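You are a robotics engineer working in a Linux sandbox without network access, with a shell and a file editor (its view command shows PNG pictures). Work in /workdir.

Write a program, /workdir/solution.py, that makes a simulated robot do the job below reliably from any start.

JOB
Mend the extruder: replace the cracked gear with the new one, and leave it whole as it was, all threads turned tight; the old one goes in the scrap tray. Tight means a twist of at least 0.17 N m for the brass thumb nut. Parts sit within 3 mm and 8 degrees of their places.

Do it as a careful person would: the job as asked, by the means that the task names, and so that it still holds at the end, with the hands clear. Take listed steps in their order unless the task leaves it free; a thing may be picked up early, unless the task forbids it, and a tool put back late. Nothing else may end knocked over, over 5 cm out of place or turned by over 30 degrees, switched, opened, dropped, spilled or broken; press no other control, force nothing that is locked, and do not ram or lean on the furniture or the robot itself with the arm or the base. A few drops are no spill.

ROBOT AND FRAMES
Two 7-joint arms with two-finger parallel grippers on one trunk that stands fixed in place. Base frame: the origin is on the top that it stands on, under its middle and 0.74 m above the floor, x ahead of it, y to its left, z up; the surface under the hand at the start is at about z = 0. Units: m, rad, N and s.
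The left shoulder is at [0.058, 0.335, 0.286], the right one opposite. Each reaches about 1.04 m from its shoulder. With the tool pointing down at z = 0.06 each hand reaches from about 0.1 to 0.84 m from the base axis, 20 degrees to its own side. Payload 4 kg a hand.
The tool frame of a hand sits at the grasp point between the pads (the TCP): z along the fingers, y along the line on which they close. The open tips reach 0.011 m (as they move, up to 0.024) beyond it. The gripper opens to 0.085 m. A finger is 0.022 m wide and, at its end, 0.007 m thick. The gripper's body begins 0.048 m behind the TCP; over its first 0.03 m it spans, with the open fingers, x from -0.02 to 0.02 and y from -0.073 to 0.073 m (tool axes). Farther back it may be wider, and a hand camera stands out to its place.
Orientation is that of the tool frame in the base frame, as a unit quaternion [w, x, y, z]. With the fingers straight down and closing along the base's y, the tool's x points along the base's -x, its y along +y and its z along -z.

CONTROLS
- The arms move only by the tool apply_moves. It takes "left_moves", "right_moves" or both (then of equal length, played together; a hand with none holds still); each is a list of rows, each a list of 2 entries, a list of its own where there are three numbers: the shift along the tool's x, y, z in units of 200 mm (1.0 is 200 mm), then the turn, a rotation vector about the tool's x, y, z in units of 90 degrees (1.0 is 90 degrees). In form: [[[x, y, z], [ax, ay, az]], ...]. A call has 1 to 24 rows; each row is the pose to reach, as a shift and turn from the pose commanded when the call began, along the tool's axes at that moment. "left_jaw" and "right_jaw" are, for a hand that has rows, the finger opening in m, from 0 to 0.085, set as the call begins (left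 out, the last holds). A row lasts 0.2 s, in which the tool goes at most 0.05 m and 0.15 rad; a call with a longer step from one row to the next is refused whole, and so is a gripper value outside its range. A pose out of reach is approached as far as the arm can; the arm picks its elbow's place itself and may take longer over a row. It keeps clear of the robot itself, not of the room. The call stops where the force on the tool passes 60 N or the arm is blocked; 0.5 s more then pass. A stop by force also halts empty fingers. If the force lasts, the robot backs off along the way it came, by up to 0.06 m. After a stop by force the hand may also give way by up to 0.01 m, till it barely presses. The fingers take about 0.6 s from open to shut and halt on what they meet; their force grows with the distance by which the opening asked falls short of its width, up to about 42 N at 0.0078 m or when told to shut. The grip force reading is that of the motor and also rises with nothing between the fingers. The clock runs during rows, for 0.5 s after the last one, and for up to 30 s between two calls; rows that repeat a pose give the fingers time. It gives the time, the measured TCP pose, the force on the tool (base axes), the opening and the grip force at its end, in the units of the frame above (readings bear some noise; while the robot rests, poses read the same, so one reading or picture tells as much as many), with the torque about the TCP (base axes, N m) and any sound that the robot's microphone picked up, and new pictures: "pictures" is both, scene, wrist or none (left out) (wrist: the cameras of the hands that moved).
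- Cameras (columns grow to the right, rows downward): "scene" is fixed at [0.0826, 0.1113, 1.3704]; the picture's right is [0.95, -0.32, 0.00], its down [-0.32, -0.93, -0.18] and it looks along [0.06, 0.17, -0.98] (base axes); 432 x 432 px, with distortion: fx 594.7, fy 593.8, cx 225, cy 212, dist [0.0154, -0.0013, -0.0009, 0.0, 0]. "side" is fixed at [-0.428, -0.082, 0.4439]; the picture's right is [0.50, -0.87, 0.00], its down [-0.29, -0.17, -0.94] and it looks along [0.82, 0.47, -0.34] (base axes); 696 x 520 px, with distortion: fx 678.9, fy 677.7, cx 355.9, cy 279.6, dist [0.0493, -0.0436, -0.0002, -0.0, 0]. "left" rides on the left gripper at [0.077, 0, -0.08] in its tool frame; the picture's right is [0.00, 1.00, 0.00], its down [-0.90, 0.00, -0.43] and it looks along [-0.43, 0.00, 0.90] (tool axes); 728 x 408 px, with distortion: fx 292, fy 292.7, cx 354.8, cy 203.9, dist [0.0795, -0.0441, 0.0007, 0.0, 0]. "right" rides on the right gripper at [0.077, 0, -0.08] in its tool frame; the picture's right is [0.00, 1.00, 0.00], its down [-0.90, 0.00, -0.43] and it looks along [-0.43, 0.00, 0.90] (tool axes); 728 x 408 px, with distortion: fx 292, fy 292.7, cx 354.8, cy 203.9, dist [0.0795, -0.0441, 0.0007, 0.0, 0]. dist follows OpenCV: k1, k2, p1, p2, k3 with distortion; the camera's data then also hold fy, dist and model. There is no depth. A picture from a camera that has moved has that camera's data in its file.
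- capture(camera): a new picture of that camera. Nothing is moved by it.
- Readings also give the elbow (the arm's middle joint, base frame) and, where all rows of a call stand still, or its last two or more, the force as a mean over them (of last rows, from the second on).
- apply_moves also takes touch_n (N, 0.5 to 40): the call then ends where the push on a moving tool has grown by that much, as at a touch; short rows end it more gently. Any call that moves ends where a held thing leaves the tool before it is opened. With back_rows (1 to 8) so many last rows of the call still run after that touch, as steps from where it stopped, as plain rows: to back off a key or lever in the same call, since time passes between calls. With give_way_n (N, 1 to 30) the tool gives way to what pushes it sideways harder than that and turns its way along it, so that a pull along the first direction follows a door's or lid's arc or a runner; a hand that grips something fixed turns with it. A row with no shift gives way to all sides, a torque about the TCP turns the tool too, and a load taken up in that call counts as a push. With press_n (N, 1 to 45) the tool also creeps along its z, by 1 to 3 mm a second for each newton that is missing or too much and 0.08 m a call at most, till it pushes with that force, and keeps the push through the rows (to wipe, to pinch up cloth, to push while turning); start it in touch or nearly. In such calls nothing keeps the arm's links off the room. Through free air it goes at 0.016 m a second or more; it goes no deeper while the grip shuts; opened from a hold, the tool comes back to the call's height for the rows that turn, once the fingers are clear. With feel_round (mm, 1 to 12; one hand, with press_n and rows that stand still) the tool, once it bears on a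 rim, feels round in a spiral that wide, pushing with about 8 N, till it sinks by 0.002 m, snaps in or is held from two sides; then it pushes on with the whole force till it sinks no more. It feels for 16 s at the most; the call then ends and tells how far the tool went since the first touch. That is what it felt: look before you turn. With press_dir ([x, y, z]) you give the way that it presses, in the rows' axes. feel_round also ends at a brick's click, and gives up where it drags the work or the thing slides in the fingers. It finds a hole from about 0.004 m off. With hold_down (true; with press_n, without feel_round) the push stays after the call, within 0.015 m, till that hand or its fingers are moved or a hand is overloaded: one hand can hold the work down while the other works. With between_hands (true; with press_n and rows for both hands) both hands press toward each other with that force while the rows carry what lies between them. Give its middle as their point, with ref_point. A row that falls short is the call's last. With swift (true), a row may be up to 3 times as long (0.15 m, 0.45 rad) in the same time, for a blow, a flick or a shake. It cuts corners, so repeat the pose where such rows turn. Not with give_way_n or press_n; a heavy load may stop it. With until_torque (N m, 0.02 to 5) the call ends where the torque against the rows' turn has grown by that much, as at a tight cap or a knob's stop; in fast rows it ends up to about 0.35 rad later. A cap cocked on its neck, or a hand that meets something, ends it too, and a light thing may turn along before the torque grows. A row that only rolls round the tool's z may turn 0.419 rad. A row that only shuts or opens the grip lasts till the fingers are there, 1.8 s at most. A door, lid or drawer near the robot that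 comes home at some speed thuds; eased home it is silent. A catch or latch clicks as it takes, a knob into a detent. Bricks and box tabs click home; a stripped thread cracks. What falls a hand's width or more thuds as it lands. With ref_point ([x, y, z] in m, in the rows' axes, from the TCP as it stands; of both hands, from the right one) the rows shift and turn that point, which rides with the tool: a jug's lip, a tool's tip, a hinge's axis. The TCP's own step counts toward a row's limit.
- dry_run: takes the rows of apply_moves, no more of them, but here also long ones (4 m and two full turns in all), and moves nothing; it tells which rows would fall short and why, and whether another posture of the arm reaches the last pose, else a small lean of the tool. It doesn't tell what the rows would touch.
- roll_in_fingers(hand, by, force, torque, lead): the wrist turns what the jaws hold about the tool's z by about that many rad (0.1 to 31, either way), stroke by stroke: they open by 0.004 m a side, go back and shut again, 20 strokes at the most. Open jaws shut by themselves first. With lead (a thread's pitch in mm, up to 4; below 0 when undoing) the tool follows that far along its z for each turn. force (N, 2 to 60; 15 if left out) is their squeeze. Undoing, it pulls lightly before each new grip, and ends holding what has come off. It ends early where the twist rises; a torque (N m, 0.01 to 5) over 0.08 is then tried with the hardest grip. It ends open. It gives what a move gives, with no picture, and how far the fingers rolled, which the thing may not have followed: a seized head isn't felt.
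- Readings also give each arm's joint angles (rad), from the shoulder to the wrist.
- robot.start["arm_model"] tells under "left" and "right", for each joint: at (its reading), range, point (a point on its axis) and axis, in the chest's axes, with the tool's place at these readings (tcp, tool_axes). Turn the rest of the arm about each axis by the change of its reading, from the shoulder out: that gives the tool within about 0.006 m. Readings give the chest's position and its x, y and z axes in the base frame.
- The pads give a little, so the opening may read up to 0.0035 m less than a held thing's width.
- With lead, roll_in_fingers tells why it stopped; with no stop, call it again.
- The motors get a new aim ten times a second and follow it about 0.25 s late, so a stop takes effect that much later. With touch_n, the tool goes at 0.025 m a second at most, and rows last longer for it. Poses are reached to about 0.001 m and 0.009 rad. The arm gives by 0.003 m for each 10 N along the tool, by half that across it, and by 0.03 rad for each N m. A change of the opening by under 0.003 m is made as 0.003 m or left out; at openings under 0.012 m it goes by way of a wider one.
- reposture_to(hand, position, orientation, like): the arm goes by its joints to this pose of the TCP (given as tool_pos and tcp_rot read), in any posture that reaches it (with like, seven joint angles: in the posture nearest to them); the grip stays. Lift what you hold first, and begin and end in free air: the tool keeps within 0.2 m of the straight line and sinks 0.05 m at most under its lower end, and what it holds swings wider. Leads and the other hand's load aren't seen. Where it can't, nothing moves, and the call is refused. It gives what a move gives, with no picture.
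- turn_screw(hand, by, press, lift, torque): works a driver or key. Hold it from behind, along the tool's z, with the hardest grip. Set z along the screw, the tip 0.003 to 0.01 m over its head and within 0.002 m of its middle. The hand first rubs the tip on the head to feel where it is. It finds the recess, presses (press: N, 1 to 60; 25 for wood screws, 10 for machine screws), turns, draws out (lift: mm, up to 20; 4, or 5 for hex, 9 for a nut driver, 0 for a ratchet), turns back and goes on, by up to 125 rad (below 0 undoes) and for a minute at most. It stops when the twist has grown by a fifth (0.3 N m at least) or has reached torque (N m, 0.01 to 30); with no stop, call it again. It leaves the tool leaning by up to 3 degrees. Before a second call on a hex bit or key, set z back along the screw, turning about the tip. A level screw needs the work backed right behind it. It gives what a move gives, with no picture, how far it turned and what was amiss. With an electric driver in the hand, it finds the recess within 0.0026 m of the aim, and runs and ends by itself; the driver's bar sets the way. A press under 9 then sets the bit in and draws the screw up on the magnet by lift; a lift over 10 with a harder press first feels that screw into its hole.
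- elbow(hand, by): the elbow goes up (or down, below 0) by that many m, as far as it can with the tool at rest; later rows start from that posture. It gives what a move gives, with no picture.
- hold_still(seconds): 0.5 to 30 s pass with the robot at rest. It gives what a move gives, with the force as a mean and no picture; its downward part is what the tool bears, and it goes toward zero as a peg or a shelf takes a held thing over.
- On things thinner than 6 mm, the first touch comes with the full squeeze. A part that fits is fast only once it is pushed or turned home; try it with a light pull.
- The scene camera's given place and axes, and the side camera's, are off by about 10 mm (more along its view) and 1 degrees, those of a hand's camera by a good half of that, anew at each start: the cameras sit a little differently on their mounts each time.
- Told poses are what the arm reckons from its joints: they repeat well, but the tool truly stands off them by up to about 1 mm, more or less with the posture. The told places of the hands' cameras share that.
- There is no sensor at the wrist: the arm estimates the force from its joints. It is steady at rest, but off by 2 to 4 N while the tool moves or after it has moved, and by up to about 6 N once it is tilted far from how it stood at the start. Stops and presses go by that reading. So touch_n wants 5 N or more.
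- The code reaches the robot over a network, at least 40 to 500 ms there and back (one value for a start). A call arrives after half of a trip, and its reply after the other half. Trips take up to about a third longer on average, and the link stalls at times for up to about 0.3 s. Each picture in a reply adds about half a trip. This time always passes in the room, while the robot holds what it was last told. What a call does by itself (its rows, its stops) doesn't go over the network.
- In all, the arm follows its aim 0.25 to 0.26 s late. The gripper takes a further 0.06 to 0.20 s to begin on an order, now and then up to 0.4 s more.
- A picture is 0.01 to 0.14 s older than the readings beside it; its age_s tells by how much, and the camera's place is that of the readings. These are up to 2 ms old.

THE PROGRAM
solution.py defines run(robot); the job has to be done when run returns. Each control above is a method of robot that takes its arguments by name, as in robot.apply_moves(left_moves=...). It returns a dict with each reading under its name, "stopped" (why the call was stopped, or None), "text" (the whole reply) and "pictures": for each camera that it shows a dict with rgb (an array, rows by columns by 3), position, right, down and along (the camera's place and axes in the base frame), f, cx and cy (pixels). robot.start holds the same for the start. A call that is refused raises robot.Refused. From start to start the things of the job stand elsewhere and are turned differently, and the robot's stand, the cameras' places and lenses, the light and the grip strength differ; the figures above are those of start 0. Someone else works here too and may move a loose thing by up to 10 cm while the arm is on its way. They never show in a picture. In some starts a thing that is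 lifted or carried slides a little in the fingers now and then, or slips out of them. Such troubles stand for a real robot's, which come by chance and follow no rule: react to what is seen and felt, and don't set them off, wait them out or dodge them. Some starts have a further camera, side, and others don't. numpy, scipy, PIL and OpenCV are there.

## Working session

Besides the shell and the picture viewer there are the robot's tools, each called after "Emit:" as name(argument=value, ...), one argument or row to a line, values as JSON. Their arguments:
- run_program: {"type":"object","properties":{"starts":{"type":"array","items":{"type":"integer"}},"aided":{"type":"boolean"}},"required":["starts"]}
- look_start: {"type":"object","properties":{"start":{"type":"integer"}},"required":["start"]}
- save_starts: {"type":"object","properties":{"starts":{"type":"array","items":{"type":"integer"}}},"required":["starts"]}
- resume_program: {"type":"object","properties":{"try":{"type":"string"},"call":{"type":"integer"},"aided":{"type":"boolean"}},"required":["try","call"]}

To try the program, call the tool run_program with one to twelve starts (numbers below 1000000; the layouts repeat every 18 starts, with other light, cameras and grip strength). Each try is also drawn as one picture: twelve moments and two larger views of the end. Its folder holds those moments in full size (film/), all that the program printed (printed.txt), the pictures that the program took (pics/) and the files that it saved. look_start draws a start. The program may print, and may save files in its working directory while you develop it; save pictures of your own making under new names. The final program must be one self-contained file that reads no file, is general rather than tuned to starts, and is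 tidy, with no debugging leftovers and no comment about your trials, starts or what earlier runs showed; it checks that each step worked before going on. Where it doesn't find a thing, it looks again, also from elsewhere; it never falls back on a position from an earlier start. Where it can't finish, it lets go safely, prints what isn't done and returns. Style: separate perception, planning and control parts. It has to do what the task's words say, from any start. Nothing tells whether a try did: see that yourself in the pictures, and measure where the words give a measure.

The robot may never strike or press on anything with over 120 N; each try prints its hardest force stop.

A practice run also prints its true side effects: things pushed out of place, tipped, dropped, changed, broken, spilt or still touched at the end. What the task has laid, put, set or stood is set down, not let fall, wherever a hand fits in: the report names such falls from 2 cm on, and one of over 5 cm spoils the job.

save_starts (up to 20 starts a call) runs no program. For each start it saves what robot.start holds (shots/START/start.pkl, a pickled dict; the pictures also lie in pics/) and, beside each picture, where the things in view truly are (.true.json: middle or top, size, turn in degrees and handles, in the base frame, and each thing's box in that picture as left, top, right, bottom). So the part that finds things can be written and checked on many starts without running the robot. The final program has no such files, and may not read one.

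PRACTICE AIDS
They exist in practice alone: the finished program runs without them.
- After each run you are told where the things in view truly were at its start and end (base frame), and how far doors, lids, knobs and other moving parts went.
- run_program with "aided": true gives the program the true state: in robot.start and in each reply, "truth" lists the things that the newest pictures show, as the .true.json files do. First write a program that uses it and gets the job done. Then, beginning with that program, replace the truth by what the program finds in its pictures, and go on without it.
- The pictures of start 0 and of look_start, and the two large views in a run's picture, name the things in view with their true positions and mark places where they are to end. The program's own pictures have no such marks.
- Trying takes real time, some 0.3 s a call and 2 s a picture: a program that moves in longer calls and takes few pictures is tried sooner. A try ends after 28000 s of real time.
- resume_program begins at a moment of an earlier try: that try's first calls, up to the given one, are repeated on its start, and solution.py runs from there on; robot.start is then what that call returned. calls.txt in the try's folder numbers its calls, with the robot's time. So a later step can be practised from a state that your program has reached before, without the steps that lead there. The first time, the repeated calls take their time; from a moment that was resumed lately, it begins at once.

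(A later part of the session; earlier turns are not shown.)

```bash
cd /workdir; cat src/p5_arm.py
```

```text
# =============================================================================
# Control: one arm
# =============================================================================

class Blocked(Trouble):
    """A hand did not get where it was sent."""


class Dropped(Trouble):
    """A part has left the fingers, or has toppled between them."""


ROWS_PER_CALL = 14
SHUT = 0.0
WIDE_OPEN = 0.085


class Link:
    """The robot, with its newest readings."""

    def __init__(self, robot):
        self.robot = robot
        self.readings = robot.start

    def act(self, control, **arguments):
        try:
            self.readings = getattr(self.robot, control)(**arguments)
        except self.robot.Refused as refusal:
            raise Blocked(f"{control} was refused: {refusal}") from refusal
        return self.readings["stopped"]

    def picture(self, camera):
        return self.robot.capture(camera=camera)["pictures"][camera]

    def first_shortfall(self, side, rows):
        """The index of the first row that the arm could not reach, or None."""
        try:
            text = self.robot.dry_run(**{f"{side}_moves": rows})["text"]
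        except self.robot.Refused:
            return 0
        found = re.search(r"fall short: rows? (\d+)", text)
        return int(found.group(1)) - 1 if found else None


def rows_from(frame, stances):
    """Stances as the rows of a call that begins at `frame`."""
    rows, before = [], np.zeros(3)
    for stance in stances:
        local = frame.relate(tool_frame(stance))
        vector = turn_vector(local.axes)
        other_way = vector * (1 - FULL_TURN / max(np.linalg.norm(vector), 1e-9))
        before = min((vector, other_way), key=lambda option: np.linalg.norm(option - before))
        rows.append([(local.origin / 0.2).tolist(), (before / (np.pi / 2)).tolist()])
    return rows


class Arm:
    def __init__(self, link, side):
        self.link, self.side = link, side
        self.camera = Camera()
        self.load = self.in_hand = self.held_width = None
        self.fumbled = False
        foot = link.robot.start["arm_model"][side]["point"][0]
        self.shoulder = np.array(link.readings["chest position"]) + [foot[0], foot[1], 0]
        twist = (1 if side == "right" else -1) * self.read("joint angles")[6]
        self.aim = stance_of(self.frame, bearing(self.frame.origin - self.shoulder) + twist)
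        self.rest = raised(self.aim, max(ABOVE_ALL - self.aim[2], 0))

    def read(self, name):
        return np.array(self.link.readings[f"{self.side}_{name}"])

    @property
    def frame(self):
        return Frame(self.read("tool_pos"), Rotation.from_quat(np.roll(self.read("tcp_rot"), -1)).as_matrix())

    @property
    def stance(self):
        return stance_of(self.frame, self.aim[3])

    @property
    def opening(self):
        return float(self.read("opening"))

    def balls(self, opening=None):
        balls = hand_balls(opening or self.opening)
        return np.vstack([balls, part_balls(self.load.part, self.in_hand)]) if self.load else balls

    @property
    def wrist(self):
        return self.frame.outward([0, 0, -HAND_LENGTH])

    @property
    def outward(self):
        return heading(bearing(self.wrist - self.shoulder) + np.sign(self.shoulder[1]) * np.pi / 2)

    def limbs(self):
        elbow = self.read("elbow")
        return [(self.shoulder + 0.03 * self.outward, elbow, 0.045), (elbow, self.wrist, 0.05),
                (self.wrist, self.frame.origin, 0.08)]

    def holds(self, width):
        return abs(self.opening - width) < 0.0045

    def hold_at(self, lean):
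        part = self.load.part
        stance = laying_stance(part, self.in_hand, self.opening, np.zeros(3), 0.0, lean)
        return Hold(self.side, stance, yaw_lead(self.in_hand, lean) if part.long else None)

    def look(self):
        view = View(self.link.picture(self.side), self.camera, self.frame, self.opening)
        if self.camera.wood is None:
            self.camera.learn_colours(view)
        return view

    def move(self, stances, jaw=None, strained=False, **options):
        """Plays stances as one call and returns why it was stopped, if it was.

        `strained` says that a force holds the hand off the pose that it was last sent to."""
        start = self.stance
        options[f"{self.side}_moves"] = rows_from(tool_frame(self.aim) if strained else self.frame, stances)
        if jaw is not None:
            options[f"{self.side}_jaw"] = float(jaw)
        stopped = self.link.act("apply_moves", **options)
        self.aim = np.array(stances[-1])
        reached = stance_of(self.frame, (start[3] + self.aim[3]) / 2)
        if stopped or not self.is_at(self.aim, 0.008):
            self.aim = reached
        self.mind_load()
        return stopped

    def mind_load(self):
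        if self.load and not self.holds(self.held_width):
            self.load.frame, name = self.frame.carry(self.in_hand), self.load.part.name
            self.load, self.fumbled = None, True
            raise Dropped(f"the {name} slipped out of the fingers")

    def tuck_elbow(self):
        """Turning the hand swings the elbow aside, where nothing keeps it off the room; this brings it back up."""
        if abs((self.read("elbow") - self.shoulder) @ self.outward) > 0.07:
            self.link.act("elbow", hand=self.side, by=0.3)
            self.mind_load()

    def is_at(self, stance, within=0.003):
        miss = self.stance - stance
        return np.linalg.norm(miss[:3]) < within and np.linalg.norm(miss[3:]) < 3 * DEGREE

    def go(self, corners, jaw=None, tucked=False):
        """Moves through free air, with the elbow kept up if `tucked`."""
        stances, here = [], self.stance
        for corner in corners:
            if np.abs(corner - here).max() > 1e-4:
                stances += [*between(here, corner, 0.04, 0.14), corner]
            here = corner
        stances = stances[:-1] or [corners[-1]]
        for part in np.array_split(stances, -(-len(stances) // ROWS_PER_CALL)):
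            stopped = self.move(part, jaw)
            if not stopped and not self.is_at(part[-1]) and self.is_at(part[-1], 0.015):
                stopped = self.move(part[-1:])
            if stopped or not self.is_at(part[-1], 0.005):
                raise Blocked(f"the {self.side} hand was held up ({stopped or 'out of reach'})")
            if tucked:
                self.tuck_elbow()

    def first_shortfall(self, stances):
        return self.link.first_shortfall(self.side, rows_from(self.frame, stances))

    def first_miss(self, corners):
        """The first stance on a way that the arm could not reach, or None."""
        for step in 0.04 * 1.3 ** np.arange(12):
            stances = np.vstack([between(a, b, step, 6 * step) for a, b in zip([self.stance, *corners], corners)])
            if len(stances) <= 24:
                break
        short = self.first_shortfall(stances)
        return None if short is None else stances[short]

    def set_jaw(self, jaw, strained=False):
        self.move([self.aim if strained else self.stance], jaw, strained)

    def descend(self, end):
        """Lowers the hand until it touches, and returns how far over `end` it is then."""
        for _ in range(3):
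            height = self.stance[2]
            stopped = self.move(between(self.stance, end, 0.005, 0.1)[:24], touch_n=6)
            if not stopped or height - self.stance[2] < 0.002 or self.stance[2] - end[2] < 0.008:
                break
        gap = self.stance[2] - end[2]
        return gap if stopped or gap > 0.004 else 0.0

    def ease_up(self, height):
        """Lifts what the fingers hold by so much, gently; returns False if it holds fast."""
        top = raised(self.stance, height)
        stopped = self.move(between(self.stance, top, 0.005, 0.1), touch_n=13)
        return not stopped and self.is_at(top, 0.006)

    def press(self, stances, force, **options):
        """Plays stances while the hand pushes straight down."""
        self.move(stances, press_n=force, press_dir=(self.frame.axes.T @ -UP).tolist(), **options)
        self.aim = self.stance

    def close_on(self, low, width, slack=0.002):
        """Comes down and shuts the fingers. Returns whether they hold something so wide; if not, it backs off."""
        if self.descend(low) < slack:
            self.set_jaw(SHUT)
            if self.holds(width):
                return True
            self.set_jaw(width + FINGER_ROOM)
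        self.go([raised(low, HOVER)])
        return False

    def take(self, thing, in_hand):
        self.load, self.in_hand, self.held_width = thing, in_hand, self.opening
        thing.in_the_way = False

    def take_measured(self, thing):
        """Measures how an upright part that has just been gripped lies in the hand."""
        hand = self.frame
        centred = thing.frame.shifted(-hand.inward(thing.frame.origin)[1] * hand.axes[:, 1])
        found = fit(self.look(), thing.part, centred, spans=(4, 3, 2, 2))
        self.take(thing, hand.relate(found.frame if found.score > 0.35 else centred))

    def check_hold(self):
        """Measures anew how the held part lies in the hand; returns whether it is still well held."""
        found = locate_in_hand(self.look(), self.load.part, self.in_hand)
        change = self.in_hand.relate(found.frame)
        if found.score > 0.35:
            self.in_hand = found.frame
        return found.score > 0.35 and np.linalg.norm(change.origin) < 0.003 and change.tilt < 4 * DEGREE

    def release(self):
        thing, self.load = self.load, None
        thing.frame, thing.in_the_way = self.frame.carry(self.in_hand), True
        self.set_jaw(self.held_width + FINGER_ROOM, strained=True)
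```

```bash
cd /workdir; sed -n 1,270p src/p6_bench.py
```

```text
# =============================================================================
# Control: handling parts
# =============================================================================

BENCH_MIDDLE = np.array([0.2, 0.15, 0.0])
BENCH_REACH = 0.7
SHOVE = 0.13
"""How far from its last known place a loose thing is looked for."""


class Workbench:
    """Finds, fetches and puts down parts with either arm."""

    def __init__(self, robot):
        self.link = Link(robot)
        self.arms = {side: Arm(self.link, side) for side in ("left", "right")}
        self.planner = Planner({side: arm.shoulder for side, arm in self.arms.items()})
        self.overhead = Camera()
        self.overviews = []
        self.extruder = self.tray = None

    # ---- looking ----

    def add(self, part, frame):
        self.planner.things.append(Thing(part, frame))
        return self.planner.things[-1]

    def standing(self):
        return [thing for thing in self.planner.things if thing.in_the_way]

    def overview(self):
        view = View(self.link.picture("scene"), self.overhead)
        if self.overhead.wood is None:
            self.overhead.learn_colours(view)
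        self.overviews = self.overviews[-3:] + [view]
        return view

    def remap(self):
        self.planner.space = Space()
        for view in self.overviews:
            self.planner.space.absorb(view, self.standing())

    def elsewhere(self, part, thing=None):
        """Places that hold something other than this part."""
        places = [(np.array(start) * [1, 1, 0], radius + 0.02) for start, _, radius in self.planner.body]
        return places + [(other.frame.origin, 0.8 * min(other.part.size[:2]) / 2) for other in self.standing()
                         if other is not thing and other.part is part]

    def spot_from_above(self, views, part, thing=None):
        found = best_of(search(view, part, BENCH_MIDDLE, BENCH_REACH, avoid=self.elsewhere(part, thing)) for view in views)
        return found.frame if found.score > part.doubt else None

    def spot(self, view, thing, reaches=(0.035, SHOVE)):
        """Looks for a thing on the table about its last known place."""
        for reach in reaches:
            found = locate(view, thing.part, thing.frame.origin * [1, 1, 0], reach, avoid=self.elsewhere(thing.part, thing))
            if found:
                return found
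        return None

    def look_at(self, arm, target, height, ahead=0.015):
        leans = LEANS if arm.load is None else [arm.stance[4]]
        stances, costs = self.ready(arm).vantages(arm.side, target, height, arm.balls(), ahead, leans)
        self.travel_to_any(arm, stances[np.argsort(costs + 0.1 * np.abs(stances[:, 3] - arm.stance[3]))])
        return arm.look()

    def nearest_arm(self, point, bonus=1):
        """The arm that can best hover over a point, with a bonus for a calibrated camera."""
        def cost(arm):
            costs = self.planner.vantages(arm.side, point, 0.15, hand_balls(WIDE_OPEN))[1]
            return (costs[0] if len(costs) else BARRED) - arm.camera.calibrated * bonus
        self.unhindered()
        return min(self.arms.values(), key=cost)

    def sighted_arm(self, point):
        """An arm with a calibrated camera that can hover over a point."""
        arm = self.nearest_arm(point, 2)
        for thing in self.standing():
            if not arm.camera.calibrated and thing.part in (NEW_GEAR, BRIDGE) and thing.frame.origin[2] < 0.01:
                with suppress(Blocked):
                    view = self.look_at(arm, thing.frame.origin, 0.13)
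                    found = self.spot(view, thing)
                    if found:
                        self.calibrate_on(arm, thing, view, found)
        return self.nearest_arm(point, 2 * BARRED)

    def circle(self, arm, plan):
        """Yields views from several sides.

        Each entry of the plan is a target, a height over it, and how far round the hand is to be, from 0 to 1."""
        sense = None
        for target, height, share in plan:
            stances, costs = self.ready(arm).vantages(arm.side, target, height, arm.balls())
            if not len(costs):
                continue
            fair = costs < costs[0] + 1
            low, high = stances[fair, 3].min(), stances[fair, 3].max()
            middle, half = (low + high) / 2, min(high - low, 190 * DEGREE) / 2
            sense = sense or (1 if arm.stance[3] > middle else -1)
            wanted = middle + sense * half * (1 - 2 * share)
            try:
                self.travel_to_any(arm, stances[np.argsort(costs + np.abs(stances[:, 3] - wanted))])
            except Blocked:
                continue
            yield arm.look()

    def without_twins(self, view, thing):
        """A copy of a view that hides what could be taken for a thing: others of its kind, and the leaflet's pictures."""
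        view = copy.copy(view)
        view.clear = view.clear.copy()
        for other in self.standing():
            if other is not thing and other.part.solids in (thing.part.solids, LEAFLET.solids):
                view.paint(view.clear, other.hull(), 0)
        return view

    def lookouts(self, thing):
        """Yields views in which to look for a lost thing, each with the middle and the reach of what it shows.

        They are from over its last place, then from above the whole bench, then from round about."""
        last = thing.frame.origin * [1, 1, 0]
        for view in self.circle(self.nearest_arm(last), [(last, 0.2, 0), (last, 0.2, 1)]):
            yield self.without_twins(view, thing), last, 0.25
        for arm in self.arms.values():
            self.retire(arm)
        yield self.without_twins(self.overview(), thing), BENCH_MIDDLE, BENCH_REACH
        for place in last + ring(0.22, 0, 6)[:, :3]:
            for view in self.circle(self.nearest_arm(place), [(place, 0.2, 0.5)]):
                yield self.without_twins(view, thing), place, 0.25

    def hunt(self, thing):
        """Looks for a thing that stands on the table but not where it was; returns whether it has been found."""
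        for view, centre, reach in self.lookouts(thing):
            found = search(view, thing.part, centre, reach, avoid=self.elsewhere(thing.part, thing))
            if found.score > 1.3 * thing.part.doubt:
                thing.frame = found.frame
                return True
        return False

    def leads(self, view, part, centre, reach, avoid):
        """Yields where a view may show a fallen part, each as a score and places along one line of sight."""
        regions = [(1.0, centre, reach, True), (0.7, self.extruder.frame.origin + PLATE_TOP * UP, 0.11, False)]
        for weight, *region in regions + [(0.7, self.tray.frame.origin, 0.07, False)] * (part is OLD_GEAR):
            found = glimpse(view, part, *region, avoid)
            eye, point = view.eye.origin, found.frame.outward(part.middle)
            places = [eye + (point - eye) * (eye[2] - z) / (eye[2] - point[2]) for z in (0.015, 0.045, 0.075, 0.1)]
            yield weight * found.score, places[:1] + [place for place in places[1:] if self.extruder.distance(place) < 0.05]

    def track_down(self, thing, seat):
        """The pose of a part that has fallen, however it lies; that may be on `seat`, if one is given."""
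        def odds(points):
            return (0.4 + 0.6 * self.planner.vacant(points)) * ramp(np.linalg.norm(points - thing.frame.origin, axis=-1), 1.2, 0.2)

        part, leads, followed, doubtful = thing.part, [], [], [Sighting(thing.frame, 0.0)]
        for count, (lookout, centre, reach) in enumerate(self.lookouts(thing)):
            leads += self.leads(lookout, part, centre, reach, followed)
            score, places = max(leads, key=lambda lead: lead[0] * odds(np.array(lead[1])).max())
            if score < (0.15 if count else 0.5):
                continue
            target = np.mean(places, 0)
            leads = [lead for lead in leads if level_distance(np.mean(lead[1], 0), target) > 0.012]
            plan = [(target, max(0.13 - target[2], 0.1), share) for share in (0, 0.5, 1)]
            views = list(self.circle(self.sighted_arm(target), plan))
            if seat and sum(sits_at(view, part, seat) for view in views) > 1:
                return seat
            if len(views) > 1:
                doubtful.append(find_posture([self.without_twins(view, thing) for view in views], part, places, odds))
                if doubtful[-1].score > part.sure:
                    break
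            followed.append((target, part.radius))
        if best_of(doubtful).score < 0.4 * part.sure:
            raise Trouble(f"the {part.name} is nowhere to be seen")
        return best_of(doubtful).frame

    def calibrate_on(self, arm, thing, view, sighting):
        """Views a thing from several more sides, to learn where it is and how the hand's camera sits.

        Returns the views if that has worked."""
        calibration = Calibration(arm.camera, thing.part)
        calibration.add(view, sighting)
        thing.frame = calibration.frame
        plan = ((0, 0.13, 0), (0.05, 0.06, 0), (-0.05, 0.06, 0), (0, 0.08, 0.5), (-0.05, 0.06, 1), (0.05, 0.06, 1))
        for view in self.circle(arm, [(thing.frame.outward([x, 0, thing.part.size[2]]), *rest) for x, *rest in plan]):
            calibration.add(view, self.spot(view, thing, (0.035,)))
            thing.frame = calibration.frame
        if not calibration.finish():
            return []
        thing.frame = calibration.frame
        return calibration.views

    # ---- moving ----

    def ready(self, arm):
        """Gets the other arm out of this one's way, and returns the planner, up to date."""
        for other in self.arms.values():
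            if other is not arm:
                self.retire(other)
        self.planner.limbs = {side: each.limbs() for side, each in self.arms.items()}
        return self.planner

    def unhindered(self):
        """The planner, for steps before which the other arm will be out of the way."""
        self.planner.limbs = {side: [] for side in self.arms}
        return self.planner

    def retire(self, arm):
        if np.linalg.norm(arm.stance[:3] - arm.rest[:3]) > 0.01:
            self.planner.limbs = {side: each.limbs() for side, each in self.arms.items()}
            rest = arm.rest.copy()
            rest[3] += np.clip(arm.stance[3] - rest[3], -np.pi, 0)
            self.take_route(arm, rest)

    def take_route(self, arm, end, jaw=None, then=()):
        arm.tuck_elbow()
        roadmap = self.planner.roadmap(arm.side, arm.stance, end, arm.balls(max(jaw or 0, arm.opening)), bool(arm.load))
        for route in itertools.islice(iter(roadmap.best, None), 9):
            miss = arm.first_miss([*route, *then])
            if miss is None:
                return arm.go(route, jaw, tucked=True)
            if any(passes(between(end, stance, 0.01, 0.1), miss) for stance in then):
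                self.planner.refused[arm.side].append(miss)
                break
            roadmap.shun(miss)
        raise Blocked(f"the {arm.side} hand has no way there")

    def travel(self, arm, end, jaw=None, then=()):
        """Takes a hand to a stance, if it can go on from there through the stances in `then`."""
        self.ready(arm)
        self.take_route(arm, end, jaw, then)

    def travel_to_any(self, arm, ends):
        for end in [*ends[:1], *ends[2:30:9]]:
            try:
                return self.travel(arm, end)
            except Blocked:
                continue
        raise Blocked(f"the {arm.side} hand has no way there")

    # ---- taking and putting ----

    def ranked(self, options):
        """Grips or pinches, best first, with a preference for an arm whose camera is calibrated."""
        return sorted(options, key=lambda option: option.cost + (not self.arms[option.side].camera.calibrated))

    def grips(self, part, places, **choices):
        return self.ranked(self.unhindered().grips(part, places, **choices))

    def hover(self, thing, grips):
        """Brings a hand over a thing with the first of the grips that it can reach."""
        for grip in grips[:4]:
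            arm = self.arms[grip.side]
            low = grip_stance(thing.part, thing.frame.origin, grip.yaws[0], grip.lean)
            try:
                self.travel(arm, raised(low, HOVER), thing.part.width + FINGER_ROOM, then=[low])
            except Blocked:
                continue
            return arm, grip
        raise Blocked(f"no hand reaches the {thing.part.name}")

    def grasp(self, arm, thing, grip):
        """Comes down on an upright thing and shuts the fingers; returns whether they hold it."""
        part, yaw = thing.part, grip.yaws[0]
        if part.long:
            yaw += wrap(thing.frame.yaw - yaw, np.pi)
        low = grip_stance(part, thing.frame.origin, yaw, grip.lean)
        arm.go([raised(low, part.size[2] - part.tip_height + 0.015)])
        if not arm.close_on(low, part.width):
            return False
        arm.take_measured(thing)
        return True
```

```bash
cd /workdir; sed -n 271,520p src/p6_bench.py
```

```text
    def fetch(self, thing, choose):
        """Lifts a loose thing off the table with the best of the grips that `choose` gives for where it lies."""
        misses = 0
        for _ in range(12):
            grips = choose()
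            if not grips:
                return None, None
            arm, grip = self.hover(thing, grips)
            view = arm.look()
            found = self.spot(view, thing)
            if found:
                before, thing.frame = thing.frame, Frame.upright(found.frame.origin * [1, 1, 0], found.frame.yaw)
                turned = thing.part.long and abs(wrap(thing.frame.yaw - before.yaw)) > 8 * DEGREE
                if not arm.camera.calibrated:
                    self.calibrate_on(arm, thing, view, found)
                    continue
                if turned or level_distance(before.origin, thing.frame.origin) > 0.012:
                    continue
                if self.grasp(arm, thing, grip):
                    arm.go([raised(arm.stance, LIFT)])
                    return arm, grip
            misses += 1
            if misses > 1 or not (found or self.hunt(thing)):
                self.recover(thing)
        raise Trouble(f"the {thing.part.name} could not be picked up")

    def set_down(self, arm, place, yaw, lean):
        """Lowers the held part onto a place and lets go; returns False if it finds no footing there."""
        thing = arm.load
        low = laying_stance(thing.part, arm.in_hand, arm.opening, place, yaw, lean)
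        back = np.r_[-0.025 * thing.part.long * tool_frame(low).axes[:, 2], 0, 0]
        self.travel(arm, raised(low, LIFT), then=[low, low + back, raised(low + back, HOVER - back[2])])
        if not 0 < arm.descend(raised(low, -0.008)) < 0.024:
            arm.go([raised(low, LIFT)])
            return False
        arm.release()
        thing.frame = thing.frame.shifted((place[2] - thing.part.lowest(thing.frame)) * UP)
        if back.any():
            arm.move(between(arm.stance, arm.stance + back, 0.005, 1))
        arm.go([raised(arm.stance, low[2] + HOVER - arm.stance[2])])
        return True

    def lay_aside(self, arm, holds, near=None, shun=()):
        """Puts the held part on a bare place that suits this hold and the next; returns whether there was one."""
        thing, tried = arm.load, list(shun)
        near = self.extruder.frame.origin if near is None else near
        while arm.load and len(tried) < len(shun) + 5:
            found = self.unhindered().parking(thing, holds, near, arm.stance[3], tried)
            if found is None:
                break
            frame, yaw = found
            tried.append(frame.origin)
            try:
                self.set_down(arm, frame.origin, yaw, holds[0].stance[4])
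            except Blocked:
                if not arm.load:
                    raise
        return arm.load is None

    def park(self, arm, next_holds=(), near=None, shun=()):
        """Stands the held part on the table, if it can be at a place that suits the holds that come next."""
        hold = arm.hold_at(np.clip(level_lean(arm.in_hand), -35 * DEGREE, 35 * DEGREE))
        if not (self.lay_aside(arm, [hold, *next_holds], near, shun) or self.lay_aside(arm, [hold], near)
                or self.lay_aside(arm, [arm.hold_at(0.0)], near)):
            raise Trouble(f"there is no place to put the {arm.load.part.name} down")

    def fetch_for(self, thing, place, spare_lean, **choices):
        """Lifts a loose thing with a grip that serves at `place` too.

        If none does, or only one that leans over `spare_lean` more than needed there, it moves the thing nearer first."""
        ideals = self.grips(thing.part, [place], **choices)
        if not ideals:
            raise Trouble(f"no hand reaches the place for the {thing.part.name}")
        ideal = ideals[0]

        def suited():
            return [grip for grip in self.grips(thing.part, [(thing.frame, [thing]), place], **choices)
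                    if abs(grip.lean) <= abs(ideal.lean) + spare_lean and grip.cost < ideal.cost + 6]

        for _ in range(3):
            arm, grip = self.fetch(thing, suited)
            if arm:
                return arm, grip
            arm, _ = self.fetch(thing, lambda: self.grips(thing.part, [(thing.frame, [thing])]))
            if not arm:
                break
            lead = ideal.yaws[0] - place[0].yaw if thing.part.long else None
            self.park(arm, [Hold.plain(ideal.side, thing.part, ideal.lean, lead)], place[0].origin)
        raise Trouble(f"no hand can bring the {thing.part.name} to its place")

    # ---- the scrap tray ----

    def tray_floor(self):
        return self.tray.frame.shifted(TRAY_FLOOR * UP), [self.tray]

    def scrapped(self, thing):
        middle = self.tray.frame.inward(thing.frame.outward(thing.part.middle))
        inside = (np.abs(middle) < [0.042, 0.042, 0.024]).all()
        return thing.part is OLD_GEAR and thing.in_the_way and bool(inside)

    def see_tray(self, arm):
        """Measures the tray's place anew; returns the view."""
        for _ in range(4):
            view = self.look_at(arm, self.tray.frame.origin, 0.12 if arm.load else 0.16, ahead=0.045)
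            if arm.load:
                view.paint(view.clear, Thing(arm.load.part, arm.frame.carry(arm.in_hand)).box(0.003), 0)
            found = locate_tray(view, self.tray.frame.origin, SHOVE, self.elsewhere(TRAY, self.tray))
            if not found:
                self.hunt(self.tray)
                continue
            before, self.tray.frame = self.tray.frame, found.frame
            if level_distance(before.origin, found.frame.origin) < 0.03:
                return view
        raise Trouble("the scrap tray could not be measured")

    def discard(self, arm):
        """Lays the held gear in the tray, or else on the way there; returns whether it is then seen in the tray."""
        gear, hold = arm.load, arm.hold_at(arm.stance[4])
        if self.unhindered().delivery(hold, arm.opening, self.tray)[1] < BARRED / 4:
            with suppress(Blocked):
                self.see_tray(arm)
                yaw, _ = self.planner.delivery(hold, arm.opening, self.tray, arm.stance[3])
                self.set_down(arm, self.tray_floor()[0].origin, yaw, hold.stance[4])
        if arm.load:
            grips = self.grips(gear.part, [self.tray_floor()])
            onward = [Hold.plain(grip.side, gear.part, grip.lean) for grip in grips[:1]]
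            midway = (self.extruder.frame.origin + self.tray.frame.origin) / 2
            if not self.lay_aside(arm, [hold, *onward], midway):
                self.park(arm, near=midway)
            return False
        found = search(self.see_tray(arm), GEAR, self.tray_floor()[0].origin, 0.04, on_table=False)
        if found.score > GEAR.doubt:
            gear.frame = found.frame
        return found.score > GEAR.doubt and self.scrapped(gear)

    # ---- after a fall ----

    def recover(self, thing, seat=None):
        """Finds a fallen part and stands it on the table, unless it has landed on `seat`; returns whether it has.

        The cracked gear is not stood up, but put in the tray as it lies."""
        part, failed = thing.part, []
        scrap = part is OLD_GEAR
        for _ in range(14):
            try:
                self.empty_hands(thing)
                frame = thing.frame = self.track_down(thing, seat)
                thing.in_the_way = True
                if self.scrapped(thing):
                    return False
                upright, on_table = frame.tilt < 14 * DEGREE, part.lowest(frame) < 0.008
                if upright and seat and level_distance(frame.origin, seat.origin) < 0.004 \
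                        and -0.009 < frame.origin[2] - seat.origin[2] < 0.005:
                    thing.frame = seat
                    return True
                if upright and on_table and self.stands_free(thing):
                    thing.frame = Frame.upright(frame.origin * [1, 1, 0], frame.yaw)
                    return False
                pinches = self.ranked(self.unhindered().pinches(thing, failed, self.tray if scrap else None))
                if on_table and (not pinches or pinches[0].tight or len(failed) % 3 == 2) and self.drag(thing, failed):
                    continue
                arm = self.pinch(thing, pinches, failed)
                if arm:
                    failed = []
                    if not scrap:
                        self.turn_up(arm)
                    elif self.discard(arm):
                        return False
            except (Dropped, Blocked):
                continue
        raise Trouble(f"the {part.name} could not be stood up again")

    def stands_free(self, thing):
        gaps = [other.distance(thing.footprint()).min() for other in self.standing() if other is not thing]
        grips = self.unhindered().grips(thing.part, [(thing.frame, [thing])])
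        return min(gaps) > 0.02 and bool(grips) and grips[0].cost < 3

    def empty_hands(self, thing):
        """Puts a part down that is still between the fingers after it has slipped."""
        for arm in self.arms.values():
            if arm.fumbled:
                arm.fumbled = False
                arm.set_jaw(SHUT)
                if arm.opening > 0.005:
                    arm.take(thing, arm.in_hand)
                if not arm.ease_up(0.02) and arm.load:
                    arm.release()
                    arm.go([raised(arm.stance, 0.03)])
            if arm.load:
                self.park(arm)

    def approach(self, pinches, failed):
        """Brings a hand over the first of the pinches that it can reach, and returns that; those tried join `failed`."""
        for pinch in [*pinches[:1], *pinches[1:20:3]]:
            failed.append(pinch.stance)
            try:
                jaw = pinch.width and pinch.width + FINGER_ROOM
                self.travel(self.arms[pinch.side], raised(pinch.stance, HOVER), jaw, then=[pinch.stance])
            except Blocked:
                continue
            return pinch
        return None

    def pinch(self, thing, pinches, failed):
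        """Lifts a part that lies anyhow; returns the arm that holds it, or None."""
        pinch = self.approach(pinches, failed)
        arm = pinch and self.arms[pinch.side]
        if arm and arm.close_on(pinch.stance, pinch.width, slack=0.004):
            arm.take(thing, arm.frame.relate(thing.frame))
            if arm.ease_up(HOVER):
                return arm
            arm.release()
            arm.go([raised(pinch.stance, HOVER)])
        return None

    def drag(self, thing, failed):
        """Draws a part on the table into the open under the shut fingertips; returns whether it got at it."""
        pinches, shift = self.unhindered().drags(thing, failed)
        pinch = self.approach(pinches, failed)
        if pinch:
            arm = self.arms[pinch.side]
            if 0 < arm.descend(raised(pinch.stance, -0.03)) < 0.034:
                arm.press([arm.stance] * 2 + [*between(arm.stance, arm.stance + np.r_[shift, 0, 0], 0.005, 1)], 5)
            arm.go([raised(arm.stance, HOVER)])
        return bool(pinch)

    def turn_up(self, arm):
        """Lets go of a part at a lean from which it falls upright, or from its head onto its side.

        If no lean does that, it is laid where a hand can take it at a steeper one."""
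        part, level, now = arm.load.part, level_lean(arm.in_hand), arm.stance[4]
        goal, slack = (part.rests[1], 16 * DEGREE) if arm.frame.carry(arm.in_hand).tilt > ON_ITS_HEAD else (0, part.topple)
        wanted = level - np.sign(level) * goal
        for most in np.array([45, 35, 55, 60, 25, 10]) * DEGREE:
            lean = np.clip(wanted, -most, min(most, STEEP_LEANS[-1]))
            if abs(lean - wanted) < slack and self.lay_aside(arm, [arm.hold_at(lean)]):
                return
        hold = replace(arm.hold_at(now), lead=yaw_lead(arm.in_hand, now))
        topward = hold.lead + np.pi * (level > now)
        for (lean, about), side in itertools.product(((45, 0), (-55, np.pi), (35, 0), (-45, np.pi)), self.arms):
            if self.lay_aside(arm, [hold, Hold.plain(side, part, lean * DEGREE, topward + about)]):
                return
        if not self.lay_aside(arm, [arm.hold_at(np.clip(level, -TIPPED, TIPPED))]):
            self.park(arm)
```

```bash
cd /workdir; cat src/p7_job.py
```

```text
# =============================================================================
# Control: turning a nut
# =============================================================================

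MOST_TWIST = 0.55
"""The twist, in N m, at which tightening ends even if the pads do not slide."""
LIGHT_GRIP = NUT.width - 0.002
PULL = 0.003


class Winder:
    """Turns a nut on its stud, stroke by stroke. `base` follows the middle of the nut's underside."""

    def __init__(self, arm, stroke, base):
        self.arm, self.stroke, self.base = arm, stroke, base
        self.thread = 0.0

    @property
    def width(self):
        return self.stroke.high - self.stroke.low

    @property
    def middle(self):
        return (self.stroke.low + self.stroke.high) / 2

    def stance(self, yaw, rise=0.0):
        return grip_stance(NUT, self.base + rise * UP, yaw, self.stroke.lean)

    def arc(self, start, end, rise=0.0, step=None):
        """The stances that take the fingers round the nut from one yaw to another."""
        count = int(abs(end - start) / (step or (0.14 if abs(self.stroke.lean) > DEGREE else 0.4))) + 1
        return [self.stance(start + share * (end - start), share * rise) for share in np.arange(1, count + 1) / count]

    def try_out(self):
        """Narrows the stroke to what the arm can do, with a margin; returns whether enough is left."""
        margin, middle = 5 * DEGREE, self.middle
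        ends = [self.stroke.low - margin, self.stroke.high + margin]
        for k, lift in itertools.product((0, 1), (0, 0.018)):
            stances = raised(np.array([self.stance(middle), *self.arc(middle, ends[k], step=5 * DEGREE)]), lift)
            short = self.arm.first_shortfall(stances)
            ends[k] = stances[-1 if short is None else max(short - 1, 0), 3]
        self.stroke.low, self.stroke.high = ends[0] + margin, ends[1] - margin
        return self.width > 1.5 * FLUTE

    def come_down(self):
        for _ in range(3):
            if self.arm.descend(self.stance(self.middle)) < 0.002:
                return
            self.arm.go([self.stance(self.middle, 0.02)])
        raise Trouble("the fingers do not get round the nut")

    def play(self, stances, jaw, **options):
        """Plays a stroke. If the arm does not get to its end, later ones are shorter."""
        stopped = self.arm.move(stances, jaw, **options) or ""
        reached = self.arm.stance[3]
        if not stopped and stances[-1][3] > reached + 3 * DEGREE:
            self.stroke.high = reached - 2 * DEGREE
        if not stopped and stances[-1][3] < reached - 3 * DEGREE:
            self.stroke.low = reached + 2 * DEGREE
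        if "passed its limit" in stopped or self.width < FLUTE:
            raise Blocked("the fingers could not go round the nut")
        return stopped

    def swing(self, yaw):
        """Lets go of the nut and turns the open fingers round it."""
        here = self.arm.aim[3]
        self.play([self.stance(here)] * 3 + self.arc(here, yaw), NUT.width + FINGER_ROOM, strained=True)
        end = self.stance(np.clip(yaw, self.stroke.low, self.stroke.high))
        if not self.arm.is_at(end, 0.002):
            self.arm.go([end])

    def wind(self, sense, jaw, pull=False):
        """One stroke: off if `sense` is 1, on if it is -1. Returns whether the nut then follows a light pull."""
        self.swing(self.stroke.low if sense > 0 else self.stroke.high)
        start, end = (self.stroke.low, self.stroke.high)[::sense]
        rise = np.clip(self.base[2] + PITCH * (end - start) / FULL_TURN, NUT_TIGHT, NUT_LOOSE + 0.001) - self.base[2]
        stances = [self.stance(start)] * 3 + self.arc(start, end, rise) + [self.stance(end, rise + PULL)] * 2 * pull
        self.play(stances, jaw)
        if not self.arm.holds(NUT.width):
            self.arm.fumbled = True
            raise Dropped("the nut is not between the fingers")
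        self.base = self.base + rise * UP
        return pull and stances[-1][2] - self.arm.stance[2] < PULL / 2

    def unscrew(self, nut):
        """Turns the nut till it comes off, and lifts it clear. The first time, that tells its thread's length."""
        arm, turned = self.arm, 0.0
        self.come_down()
        while turned < 12 * FULL_TURN:
            turned += self.width
            if not self.wind(1, SHUT, pull=bool(turned + self.thread > 3 * FULL_TURN)):
                continue
            nut.frame = Frame.upright(self.base + PULL * UP)
            arm.take_measured(nut)
            known, self.thread = self.thread, self.thread or turned
            if arm.ease_up(0.009):
                arm.move(raised(np.array(self.arc(self.stroke.high, self.middle)), 0.012))
                arm.go([raised(arm.stance, 0.02)])
                return arm
            self.thread = known
            arm.release()
        raise Trouble("the nut does not come off")

    def catch(self):
        """Turns the loose nut till its thread holds against a pull; returns how far that surely has gone."""
        turned = 0.0
        for _ in range(int(6 * FULL_TURN / self.width)):
            turned += self.width
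            if self.wind(-1, LIGHT_GRIP, pull=bool(turned > FULL_TURN)):
                self.base, turned = np.r_[self.base[:2], NUT_LOOSE], FULL_TURN / 2
            elif turned > FULL_TURN:
                return turned
        raise Trouble("the nut does not catch on its thread")

    def screw_on(self):
        self.come_down()
        turned, stalls = self.catch(), 0
        while stalls < 2:
            if turned > self.thread + 4 * FULL_TURN:
                raise Trouble("the nut does not get tight")
            if not stalls:
                turned += self.width
                self.wind(-1, LIGHT_GRIP)
            if turned >= self.thread:
                stalls = stalls + 1 if self.tighten() else 0
        self.swing(self.middle)
        self.arm.go([raised(self.arm.stance, 0.03)])

    def tighten(self):
        """Turns the nut on by a flute and a half with the hardest grip, and returns whether it has stalled.

        These pads slide round the nut only at about 0.4 N m, so one that is seen to stand still is tight."""
        arm, start = self.arm, self.middle + 0.75 * FLUTE
        self.swing(start)
        before = arm.look()
        arm.set_jaw(SHUT)
        stances = self.arc(start, start - 1.5 * FLUTE, step=5 * DEGREE)
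        stopped = self.play(stances, None, strained=True, until_torque=MOST_TWIST)
        gripped = arm.holds(NUT.width)
        arm.set_jaw(NUT.width + FINGER_ROOM, strained=True)
        self.swing(start)
        return gripped and (stillness(before, arm.look(), self.base) > 0.5 or "torque" in stopped)


# =============================================================================
# Control: the repair
# =============================================================================

SCRAPPING = "putting the cracked gear in the tray"
"""The one step on which the later ones do not depend."""


class Repair(Workbench):
    def __init__(self, robot):
        super().__init__(robot)
        self.worker = self.new_gear = self.old_gear = self.bridge = None
        self.nuts, self.winders = [], {}

    def steps(self):
        return [("finding the parts", self.survey),
                ("taking the first nut off", lambda: self.take_nut_off(0)),
                ("taking the second nut off", lambda: self.take_nut_off(1)),
                ("taking the bridge off", self.take_bridge_off),
                ("taking the cracked gear off", self.take_old_gear_off),
                (SCRAPPING, self.scrap_old_gear),
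                ("fitting the new gear", self.fit_new_gear),
                ("fitting the bridge", self.fit_bridge),
                ("tightening the second nut", lambda: self.put_nut_on(1)),
                ("tightening the first nut", lambda: self.put_nut_on(0))]

    def seat(self, x, z):
        return self.extruder.frame.nudged([x, 0, z, 0, 0, 0])

    def assembly(self):
        """The extruder and the parts that are on it."""
        return [thing for thing in self.standing() if thing is self.extruder or thing.frame.origin[2] > 0.03]

    # ---- finding the parts ----

    def survey(self):
        for arm in self.arms.values():
            arm.go([arm.rest])
        self.extruder = self.discover(EXTRUDER)
        for arm in self.arms.values():
            away = arm.shoulder - self.extruder.frame.origin
            if np.hypot(*away[:2]) < 0.35:
                arm.rest[:2] = (arm.shoulder + 0.48 * heading(np.clip(bearing(away), -np.pi / 2, np.pi / 2)))[:2]
        self.remap()
        arm = self.worker = self.nearest_arm(self.extruder.frame.origin)
        for _ in range(3):
            self.ready(arm)
            self.overview()
            view = self.look_at(arm, self.extruder.frame.origin, ABOVE_ALL)
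            found = self.spot(view, self.extruder, (0.1,))
            if found is None:
                self.hunt(self.extruder)
                continue
            self.extruder.frame = Frame.upright(found.frame.origin * [1, 1, 0], found.frame.yaw)
            self.overview()
            self.map_surroundings()
            views = self.calibrate_on(arm, self.extruder, view, found)
            if views:
                break
        else:
            raise Trouble("the extruder could not be measured")
        self.map_surroundings(views)
        self.new_gear = self.discover(NEW_GEAR)
        self.tray = self.discover(TRAY)
        self.remap()
        for view in views:
            self.planner.space.absorb(view, self.standing())
        self.nuts = [self.add(NUT, self.seat(x, NUT_TIGHT)) for x in STUD_X]
        self.bridge = self.add(BRIDGE, self.seat(0, PLATE_TOP))
        self.old_gear = self.add(OLD_GEAR, self.seat(SHAFT_X, GEAR_SEAT))

    def discover(self, part):
        frame = self.spot_from_above(self.overviews[::-1] or [self.overview()], part)
        if frame is None:
            sought = Thing(part, Frame.upright(BENCH_MIDDLE))
            if not self.hunt(sought):
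                raise Trouble(f"the {part.name} is nowhere to be seen")
            frame = sought.frame
        return self.add(part, frame)

    def map_surroundings(self, views=()):
        """Shifts the scene camera so that it shows the extruder where the hand's camera has found it, and maps the bench."""
        origin = self.extruder.frame.origin
        best = best_of(search(view, EXTRUDER, origin, 0.06) for view in self.overviews)
        if best.score > EXTRUDER.doubt:
            self.overhead.mount[:3] += self.overviews[0].told.axes.T @ (origin - best.frame.origin)
        self.planner.things = [self.extruder]
        frame = self.spot_from_above(self.overviews, LEAFLET)
        if frame:
            closer = [locate(view, LEAFLET, frame.origin, 0.03) for view in views]
            self.add(LEAFLET, best_of([Sighting(frame, 0.0), *filter(None, closer)]).frame)
        self.remap()

    # ---- taking apart ----

    def take_off(self, thing, seat, lift, stow):
        """Lifts a part from its seat and stows it, again if it slips back. It ends standing on the table or in the tray."""
        for _ in range(6):
            with suppress(Dropped, Blocked):
                arm = lift()
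                if stow(arm) or self.spot(arm.look(), thing, (0.02,)):
                    return
            if not self.recover(thing, seat):
                return
        raise Trouble(f"the {thing.part.name} keeps slipping back")

    def lift_off(self, thing, grips):
        """Takes a part off its pins and returns the arm that holds it."""
        seat = thing.frame.origin
        for _ in range(4):
            arm, grip = self.hover(thing, grips)
            if not thing.part.long:
                found = search(arm.look(), thing.part, seat, 0.003, on_table=False)
                thing.frame = Frame.upright(seat, found.frame.yaw)
            if not self.grasp(arm, thing, grip):
                continue
            top = raised(arm.stance, STUD_TOP + 0.015 - seat[2])
            if arm.ease_up(top[2] - arm.stance[2]):
                return arm
            arm.release()
            thing.frame = Frame.upright(seat, thing.frame.yaw)
            arm.go([top])
        raise Trouble(f"the {thing.part.name} does not come off")

    def reach_nut(self, index, z):
        """Brings the hand over a nut on its stud, and returns the winder for it."""
        arm, base = self.worker, self.seat(STUD_X[index], z).origin
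        known = [self.winders[index]] if index in self.winders else []
        strokes = [] if known else self.unhindered().strokes(arm.side, base, self.assembly())[:6]
        for winder in known + [Winder(arm, stroke, base) for stroke in strokes]:
            winder.base = base
            low = winder.stance(winder.middle)
            try:
                self.travel(arm, raised(low, 0.03), NUT.width + FINGER_ROOM, then=[low])
            except Blocked:
                continue
            if known or winder.try_out():
                self.winders[index] = winder
                return winder
        raise Trouble("no hand has room to turn the nut")

    def bridge_grips(self):
        return self.grips(BRIDGE, [(self.bridge.frame, self.assembly())], sides=[self.worker.side])

    def bridge_berth(self):
        """Points along the best place to put the bridge down, which the nuts are to leave free."""
        for grip in self.bridge_grips()[:1]:
            hold = Hold.plain(grip.side, BRIDGE, grip.lean, grip.yaws[0] - self.bridge.frame.yaw)
            found = self.planner.parking(self.bridge, [hold], self.extruder.frame.origin, grip.yaws[0])
            if found:
                return list(found[0].outward([(x, 0, 0) for x in (-0.05, 0, 0.05)]))
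        return []

    def take_nut_off(self, index):
        nut, berth = self.nuts[index], self.bridge_berth()
        self.take_off(nut, self.seat(STUD_X[index], NUT_LOOSE),
                      lambda: self.reach_nut(index, nut.frame.origin[2]).unscrew(nut), lambda arm: self.park(arm, shun=berth))

    def take_bridge_off(self):
        self.take_off(self.bridge, self.bridge.frame, lambda: self.lift_off(self.bridge, self.bridge_grips()), self.park)

    def take_old_gear_off(self):
        gear, sides = self.old_gear, [self.worker.side]
        seat = (gear.frame, self.assembly())
        plain = self.grips(gear.part, [seat], sides=sides)
        direct = [grip for grip in self.grips(gear.part, [seat, self.tray_floor()], sides=sides)
                  if grip.cost < plain[0].cost + 4]
        self.take_off(gear, gear.frame, lambda: self.lift_off(gear, direct + plain), self.discard)

    def scrap_old_gear(self):
        gear = self.old_gear
        for _ in range(6):
            if self.scrapped(gear):
                return
            with suppress(Dropped, Blocked):
                arm, _ = self.fetch(gear, self.scrap_grips)
                if self.scrapped(gear) or (arm and self.discard(arm)):
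                    return
            self.recover(gear)
        raise Trouble("the cracked gear is not in the tray")

    def scrap_grips(self):
        """The grips on the cracked gear while it stands on the table; those that reach the tray come first."""
        gear, here = self.old_gear, (self.old_gear.frame, [self.old_gear])
        if self.scrapped(gear):
            return []
        return self.grips(gear.part, [here, self.tray_floor()])[:3] + self.grips(gear.part, [here])

    # ---- putting together ----

    def put_on(self, thing, seat, mouth, sink, yaw=None, leans=LEANS):
        """Brings a loose part onto its pins, whose tops are at `mouth`; `sink` works it down if it stops short."""
        depth = mouth - seat.origin[2]
        clear = max(depth + 0.012, EXTRUDER.size[2] + 0.015 - seat.origin[2])
        for attempt in range(8):
            try:
                arm, grip = self.fetch_for(thing, (seat, self.assembly()), DEGREE, sides=[self.worker.side], leans=leans)

                def seated():
                    aim = grip.yaws[1] if yaw is None else yaw
                    if thing.part.long:
                        aim += wrap(seat.yaw + yaw_lead(arm.in_hand, grip.lean) - aim)
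                    return placing_stance(arm.in_hand, seat.origin, aim)

                self.travel(arm, raised(seated(), clear), then=[seated()])
                if not arm.check_hold() and attempt % 3 < 2:
                    self.park(arm)
                    continue
                low = seated()
                arm.go([raised(low, depth + 0.006)])
                arm.descend(raised(low, -0.004))
                if not sink(arm, lambda: arm.stance[2] - low[2]) and arm.ease_up(low[2] + clear - arm.stance[2]):
                    self.park(arm)
                    continue
                arm.release()
                arm.go([raised(low, 0.03)])
                thing.frame = seat
                if sits_at(arm.look(), thing.part, seat):
                    return
            except (Dropped, Blocked):
                pass
            if self.recover(thing, seat):
                return
        raise Trouble(f"the {thing.part.name} does not go on")

    @staticmethod
    def feel_down(arm, gap, enough=0.0018):
        for radius in (3, 5):
            if gap() > enough:
                arm.press([arm.stance] * 2, 8, feel_round=radius)
        return gap() <= enough

    def mesh(self, arm, gap):
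        """Feels the gear onto its shaft, then turns it by a tooth or so, till it drops in beside the pinion."""
        if not self.feel_down(arm, gap, 0.012):
            return False
        sense = 1 if arm.stance[3] < self.planner.facing(arm.side, arm.stance) else -1
        for _ in range(12):
            if gap() < 0.0018:
                return True
            base = arm.frame.carry(arm.in_hand).origin
            turns = (1, 2, 3, 3, 3) if gap() > 0.007 else (0, 0, 0, 0, 0)
            arm.press([placing_stance(arm.in_hand, base, arm.stance[3] + sense * k * DEGREE) for k in turns], 5)
        return gap() < 0.0018

    def fit_new_gear(self):
        self.put_on(self.new_gear, self.seat(SHAFT_X, GEAR_SEAT), SHAFT_TOP, self.mesh)

    def fit_bridge(self):
        self.put_on(self.bridge, self.seat(0, PLATE_TOP), STUD_TOP, self.feel_down)

    def put_nut_on(self, index):
        nut, winder, seat = self.nuts[index], self.winders[index], self.seat(STUD_X[index], NUT_LOOSE)
        on_stud = False
        for _ in range(3):
            if not on_stud:
                self.put_on(nut, seat, STUD_TOP, self.feel_down, winder.middle, [winder.stroke.lean])
            try:
                self.reach_nut(index, NUT_LOOSE).screw_on()
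            except Dropped:
                on_stud = self.recover(nut, seat)
                continue
            nut.frame = self.seat(STUD_X[index], NUT_TIGHT)
            return
        raise Trouble("the nut does not stay on its stud")

    # ---- ending ----

    def stand_down(self):
        """Sets down whatever is held, and takes the hands away."""
        for arm in self.arms.values():
            try:
                if arm.load:
                    self.park(arm)
                elif arm.stance[2] < 0.125:
                    arm.set_jaw(max(arm.opening, NUT.width + FINGER_ROOM))
                    arm.go([raised(arm.stance, 0.03)])
                self.retire(arm)
            except Trouble as trouble:
                print(f"The {arm.side} hand stays where it is: {trouble}.")


def run(robot):
    repair = Repair(robot)
    steps = dict(repair.steps())
    for name in list(steps):
        try:
            steps[name]()
        except Exception as trouble:
            print(f"Stopped while {name}: {trouble}.")
            if name != SCRAPPING:
                break
            repair.stand_down()
        else:
            print(f"Done: {name}.")
            del steps[name]
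    repair.stand_down()
    if steps:
        print("Not done: " + ", ".join(steps) + ".")
```

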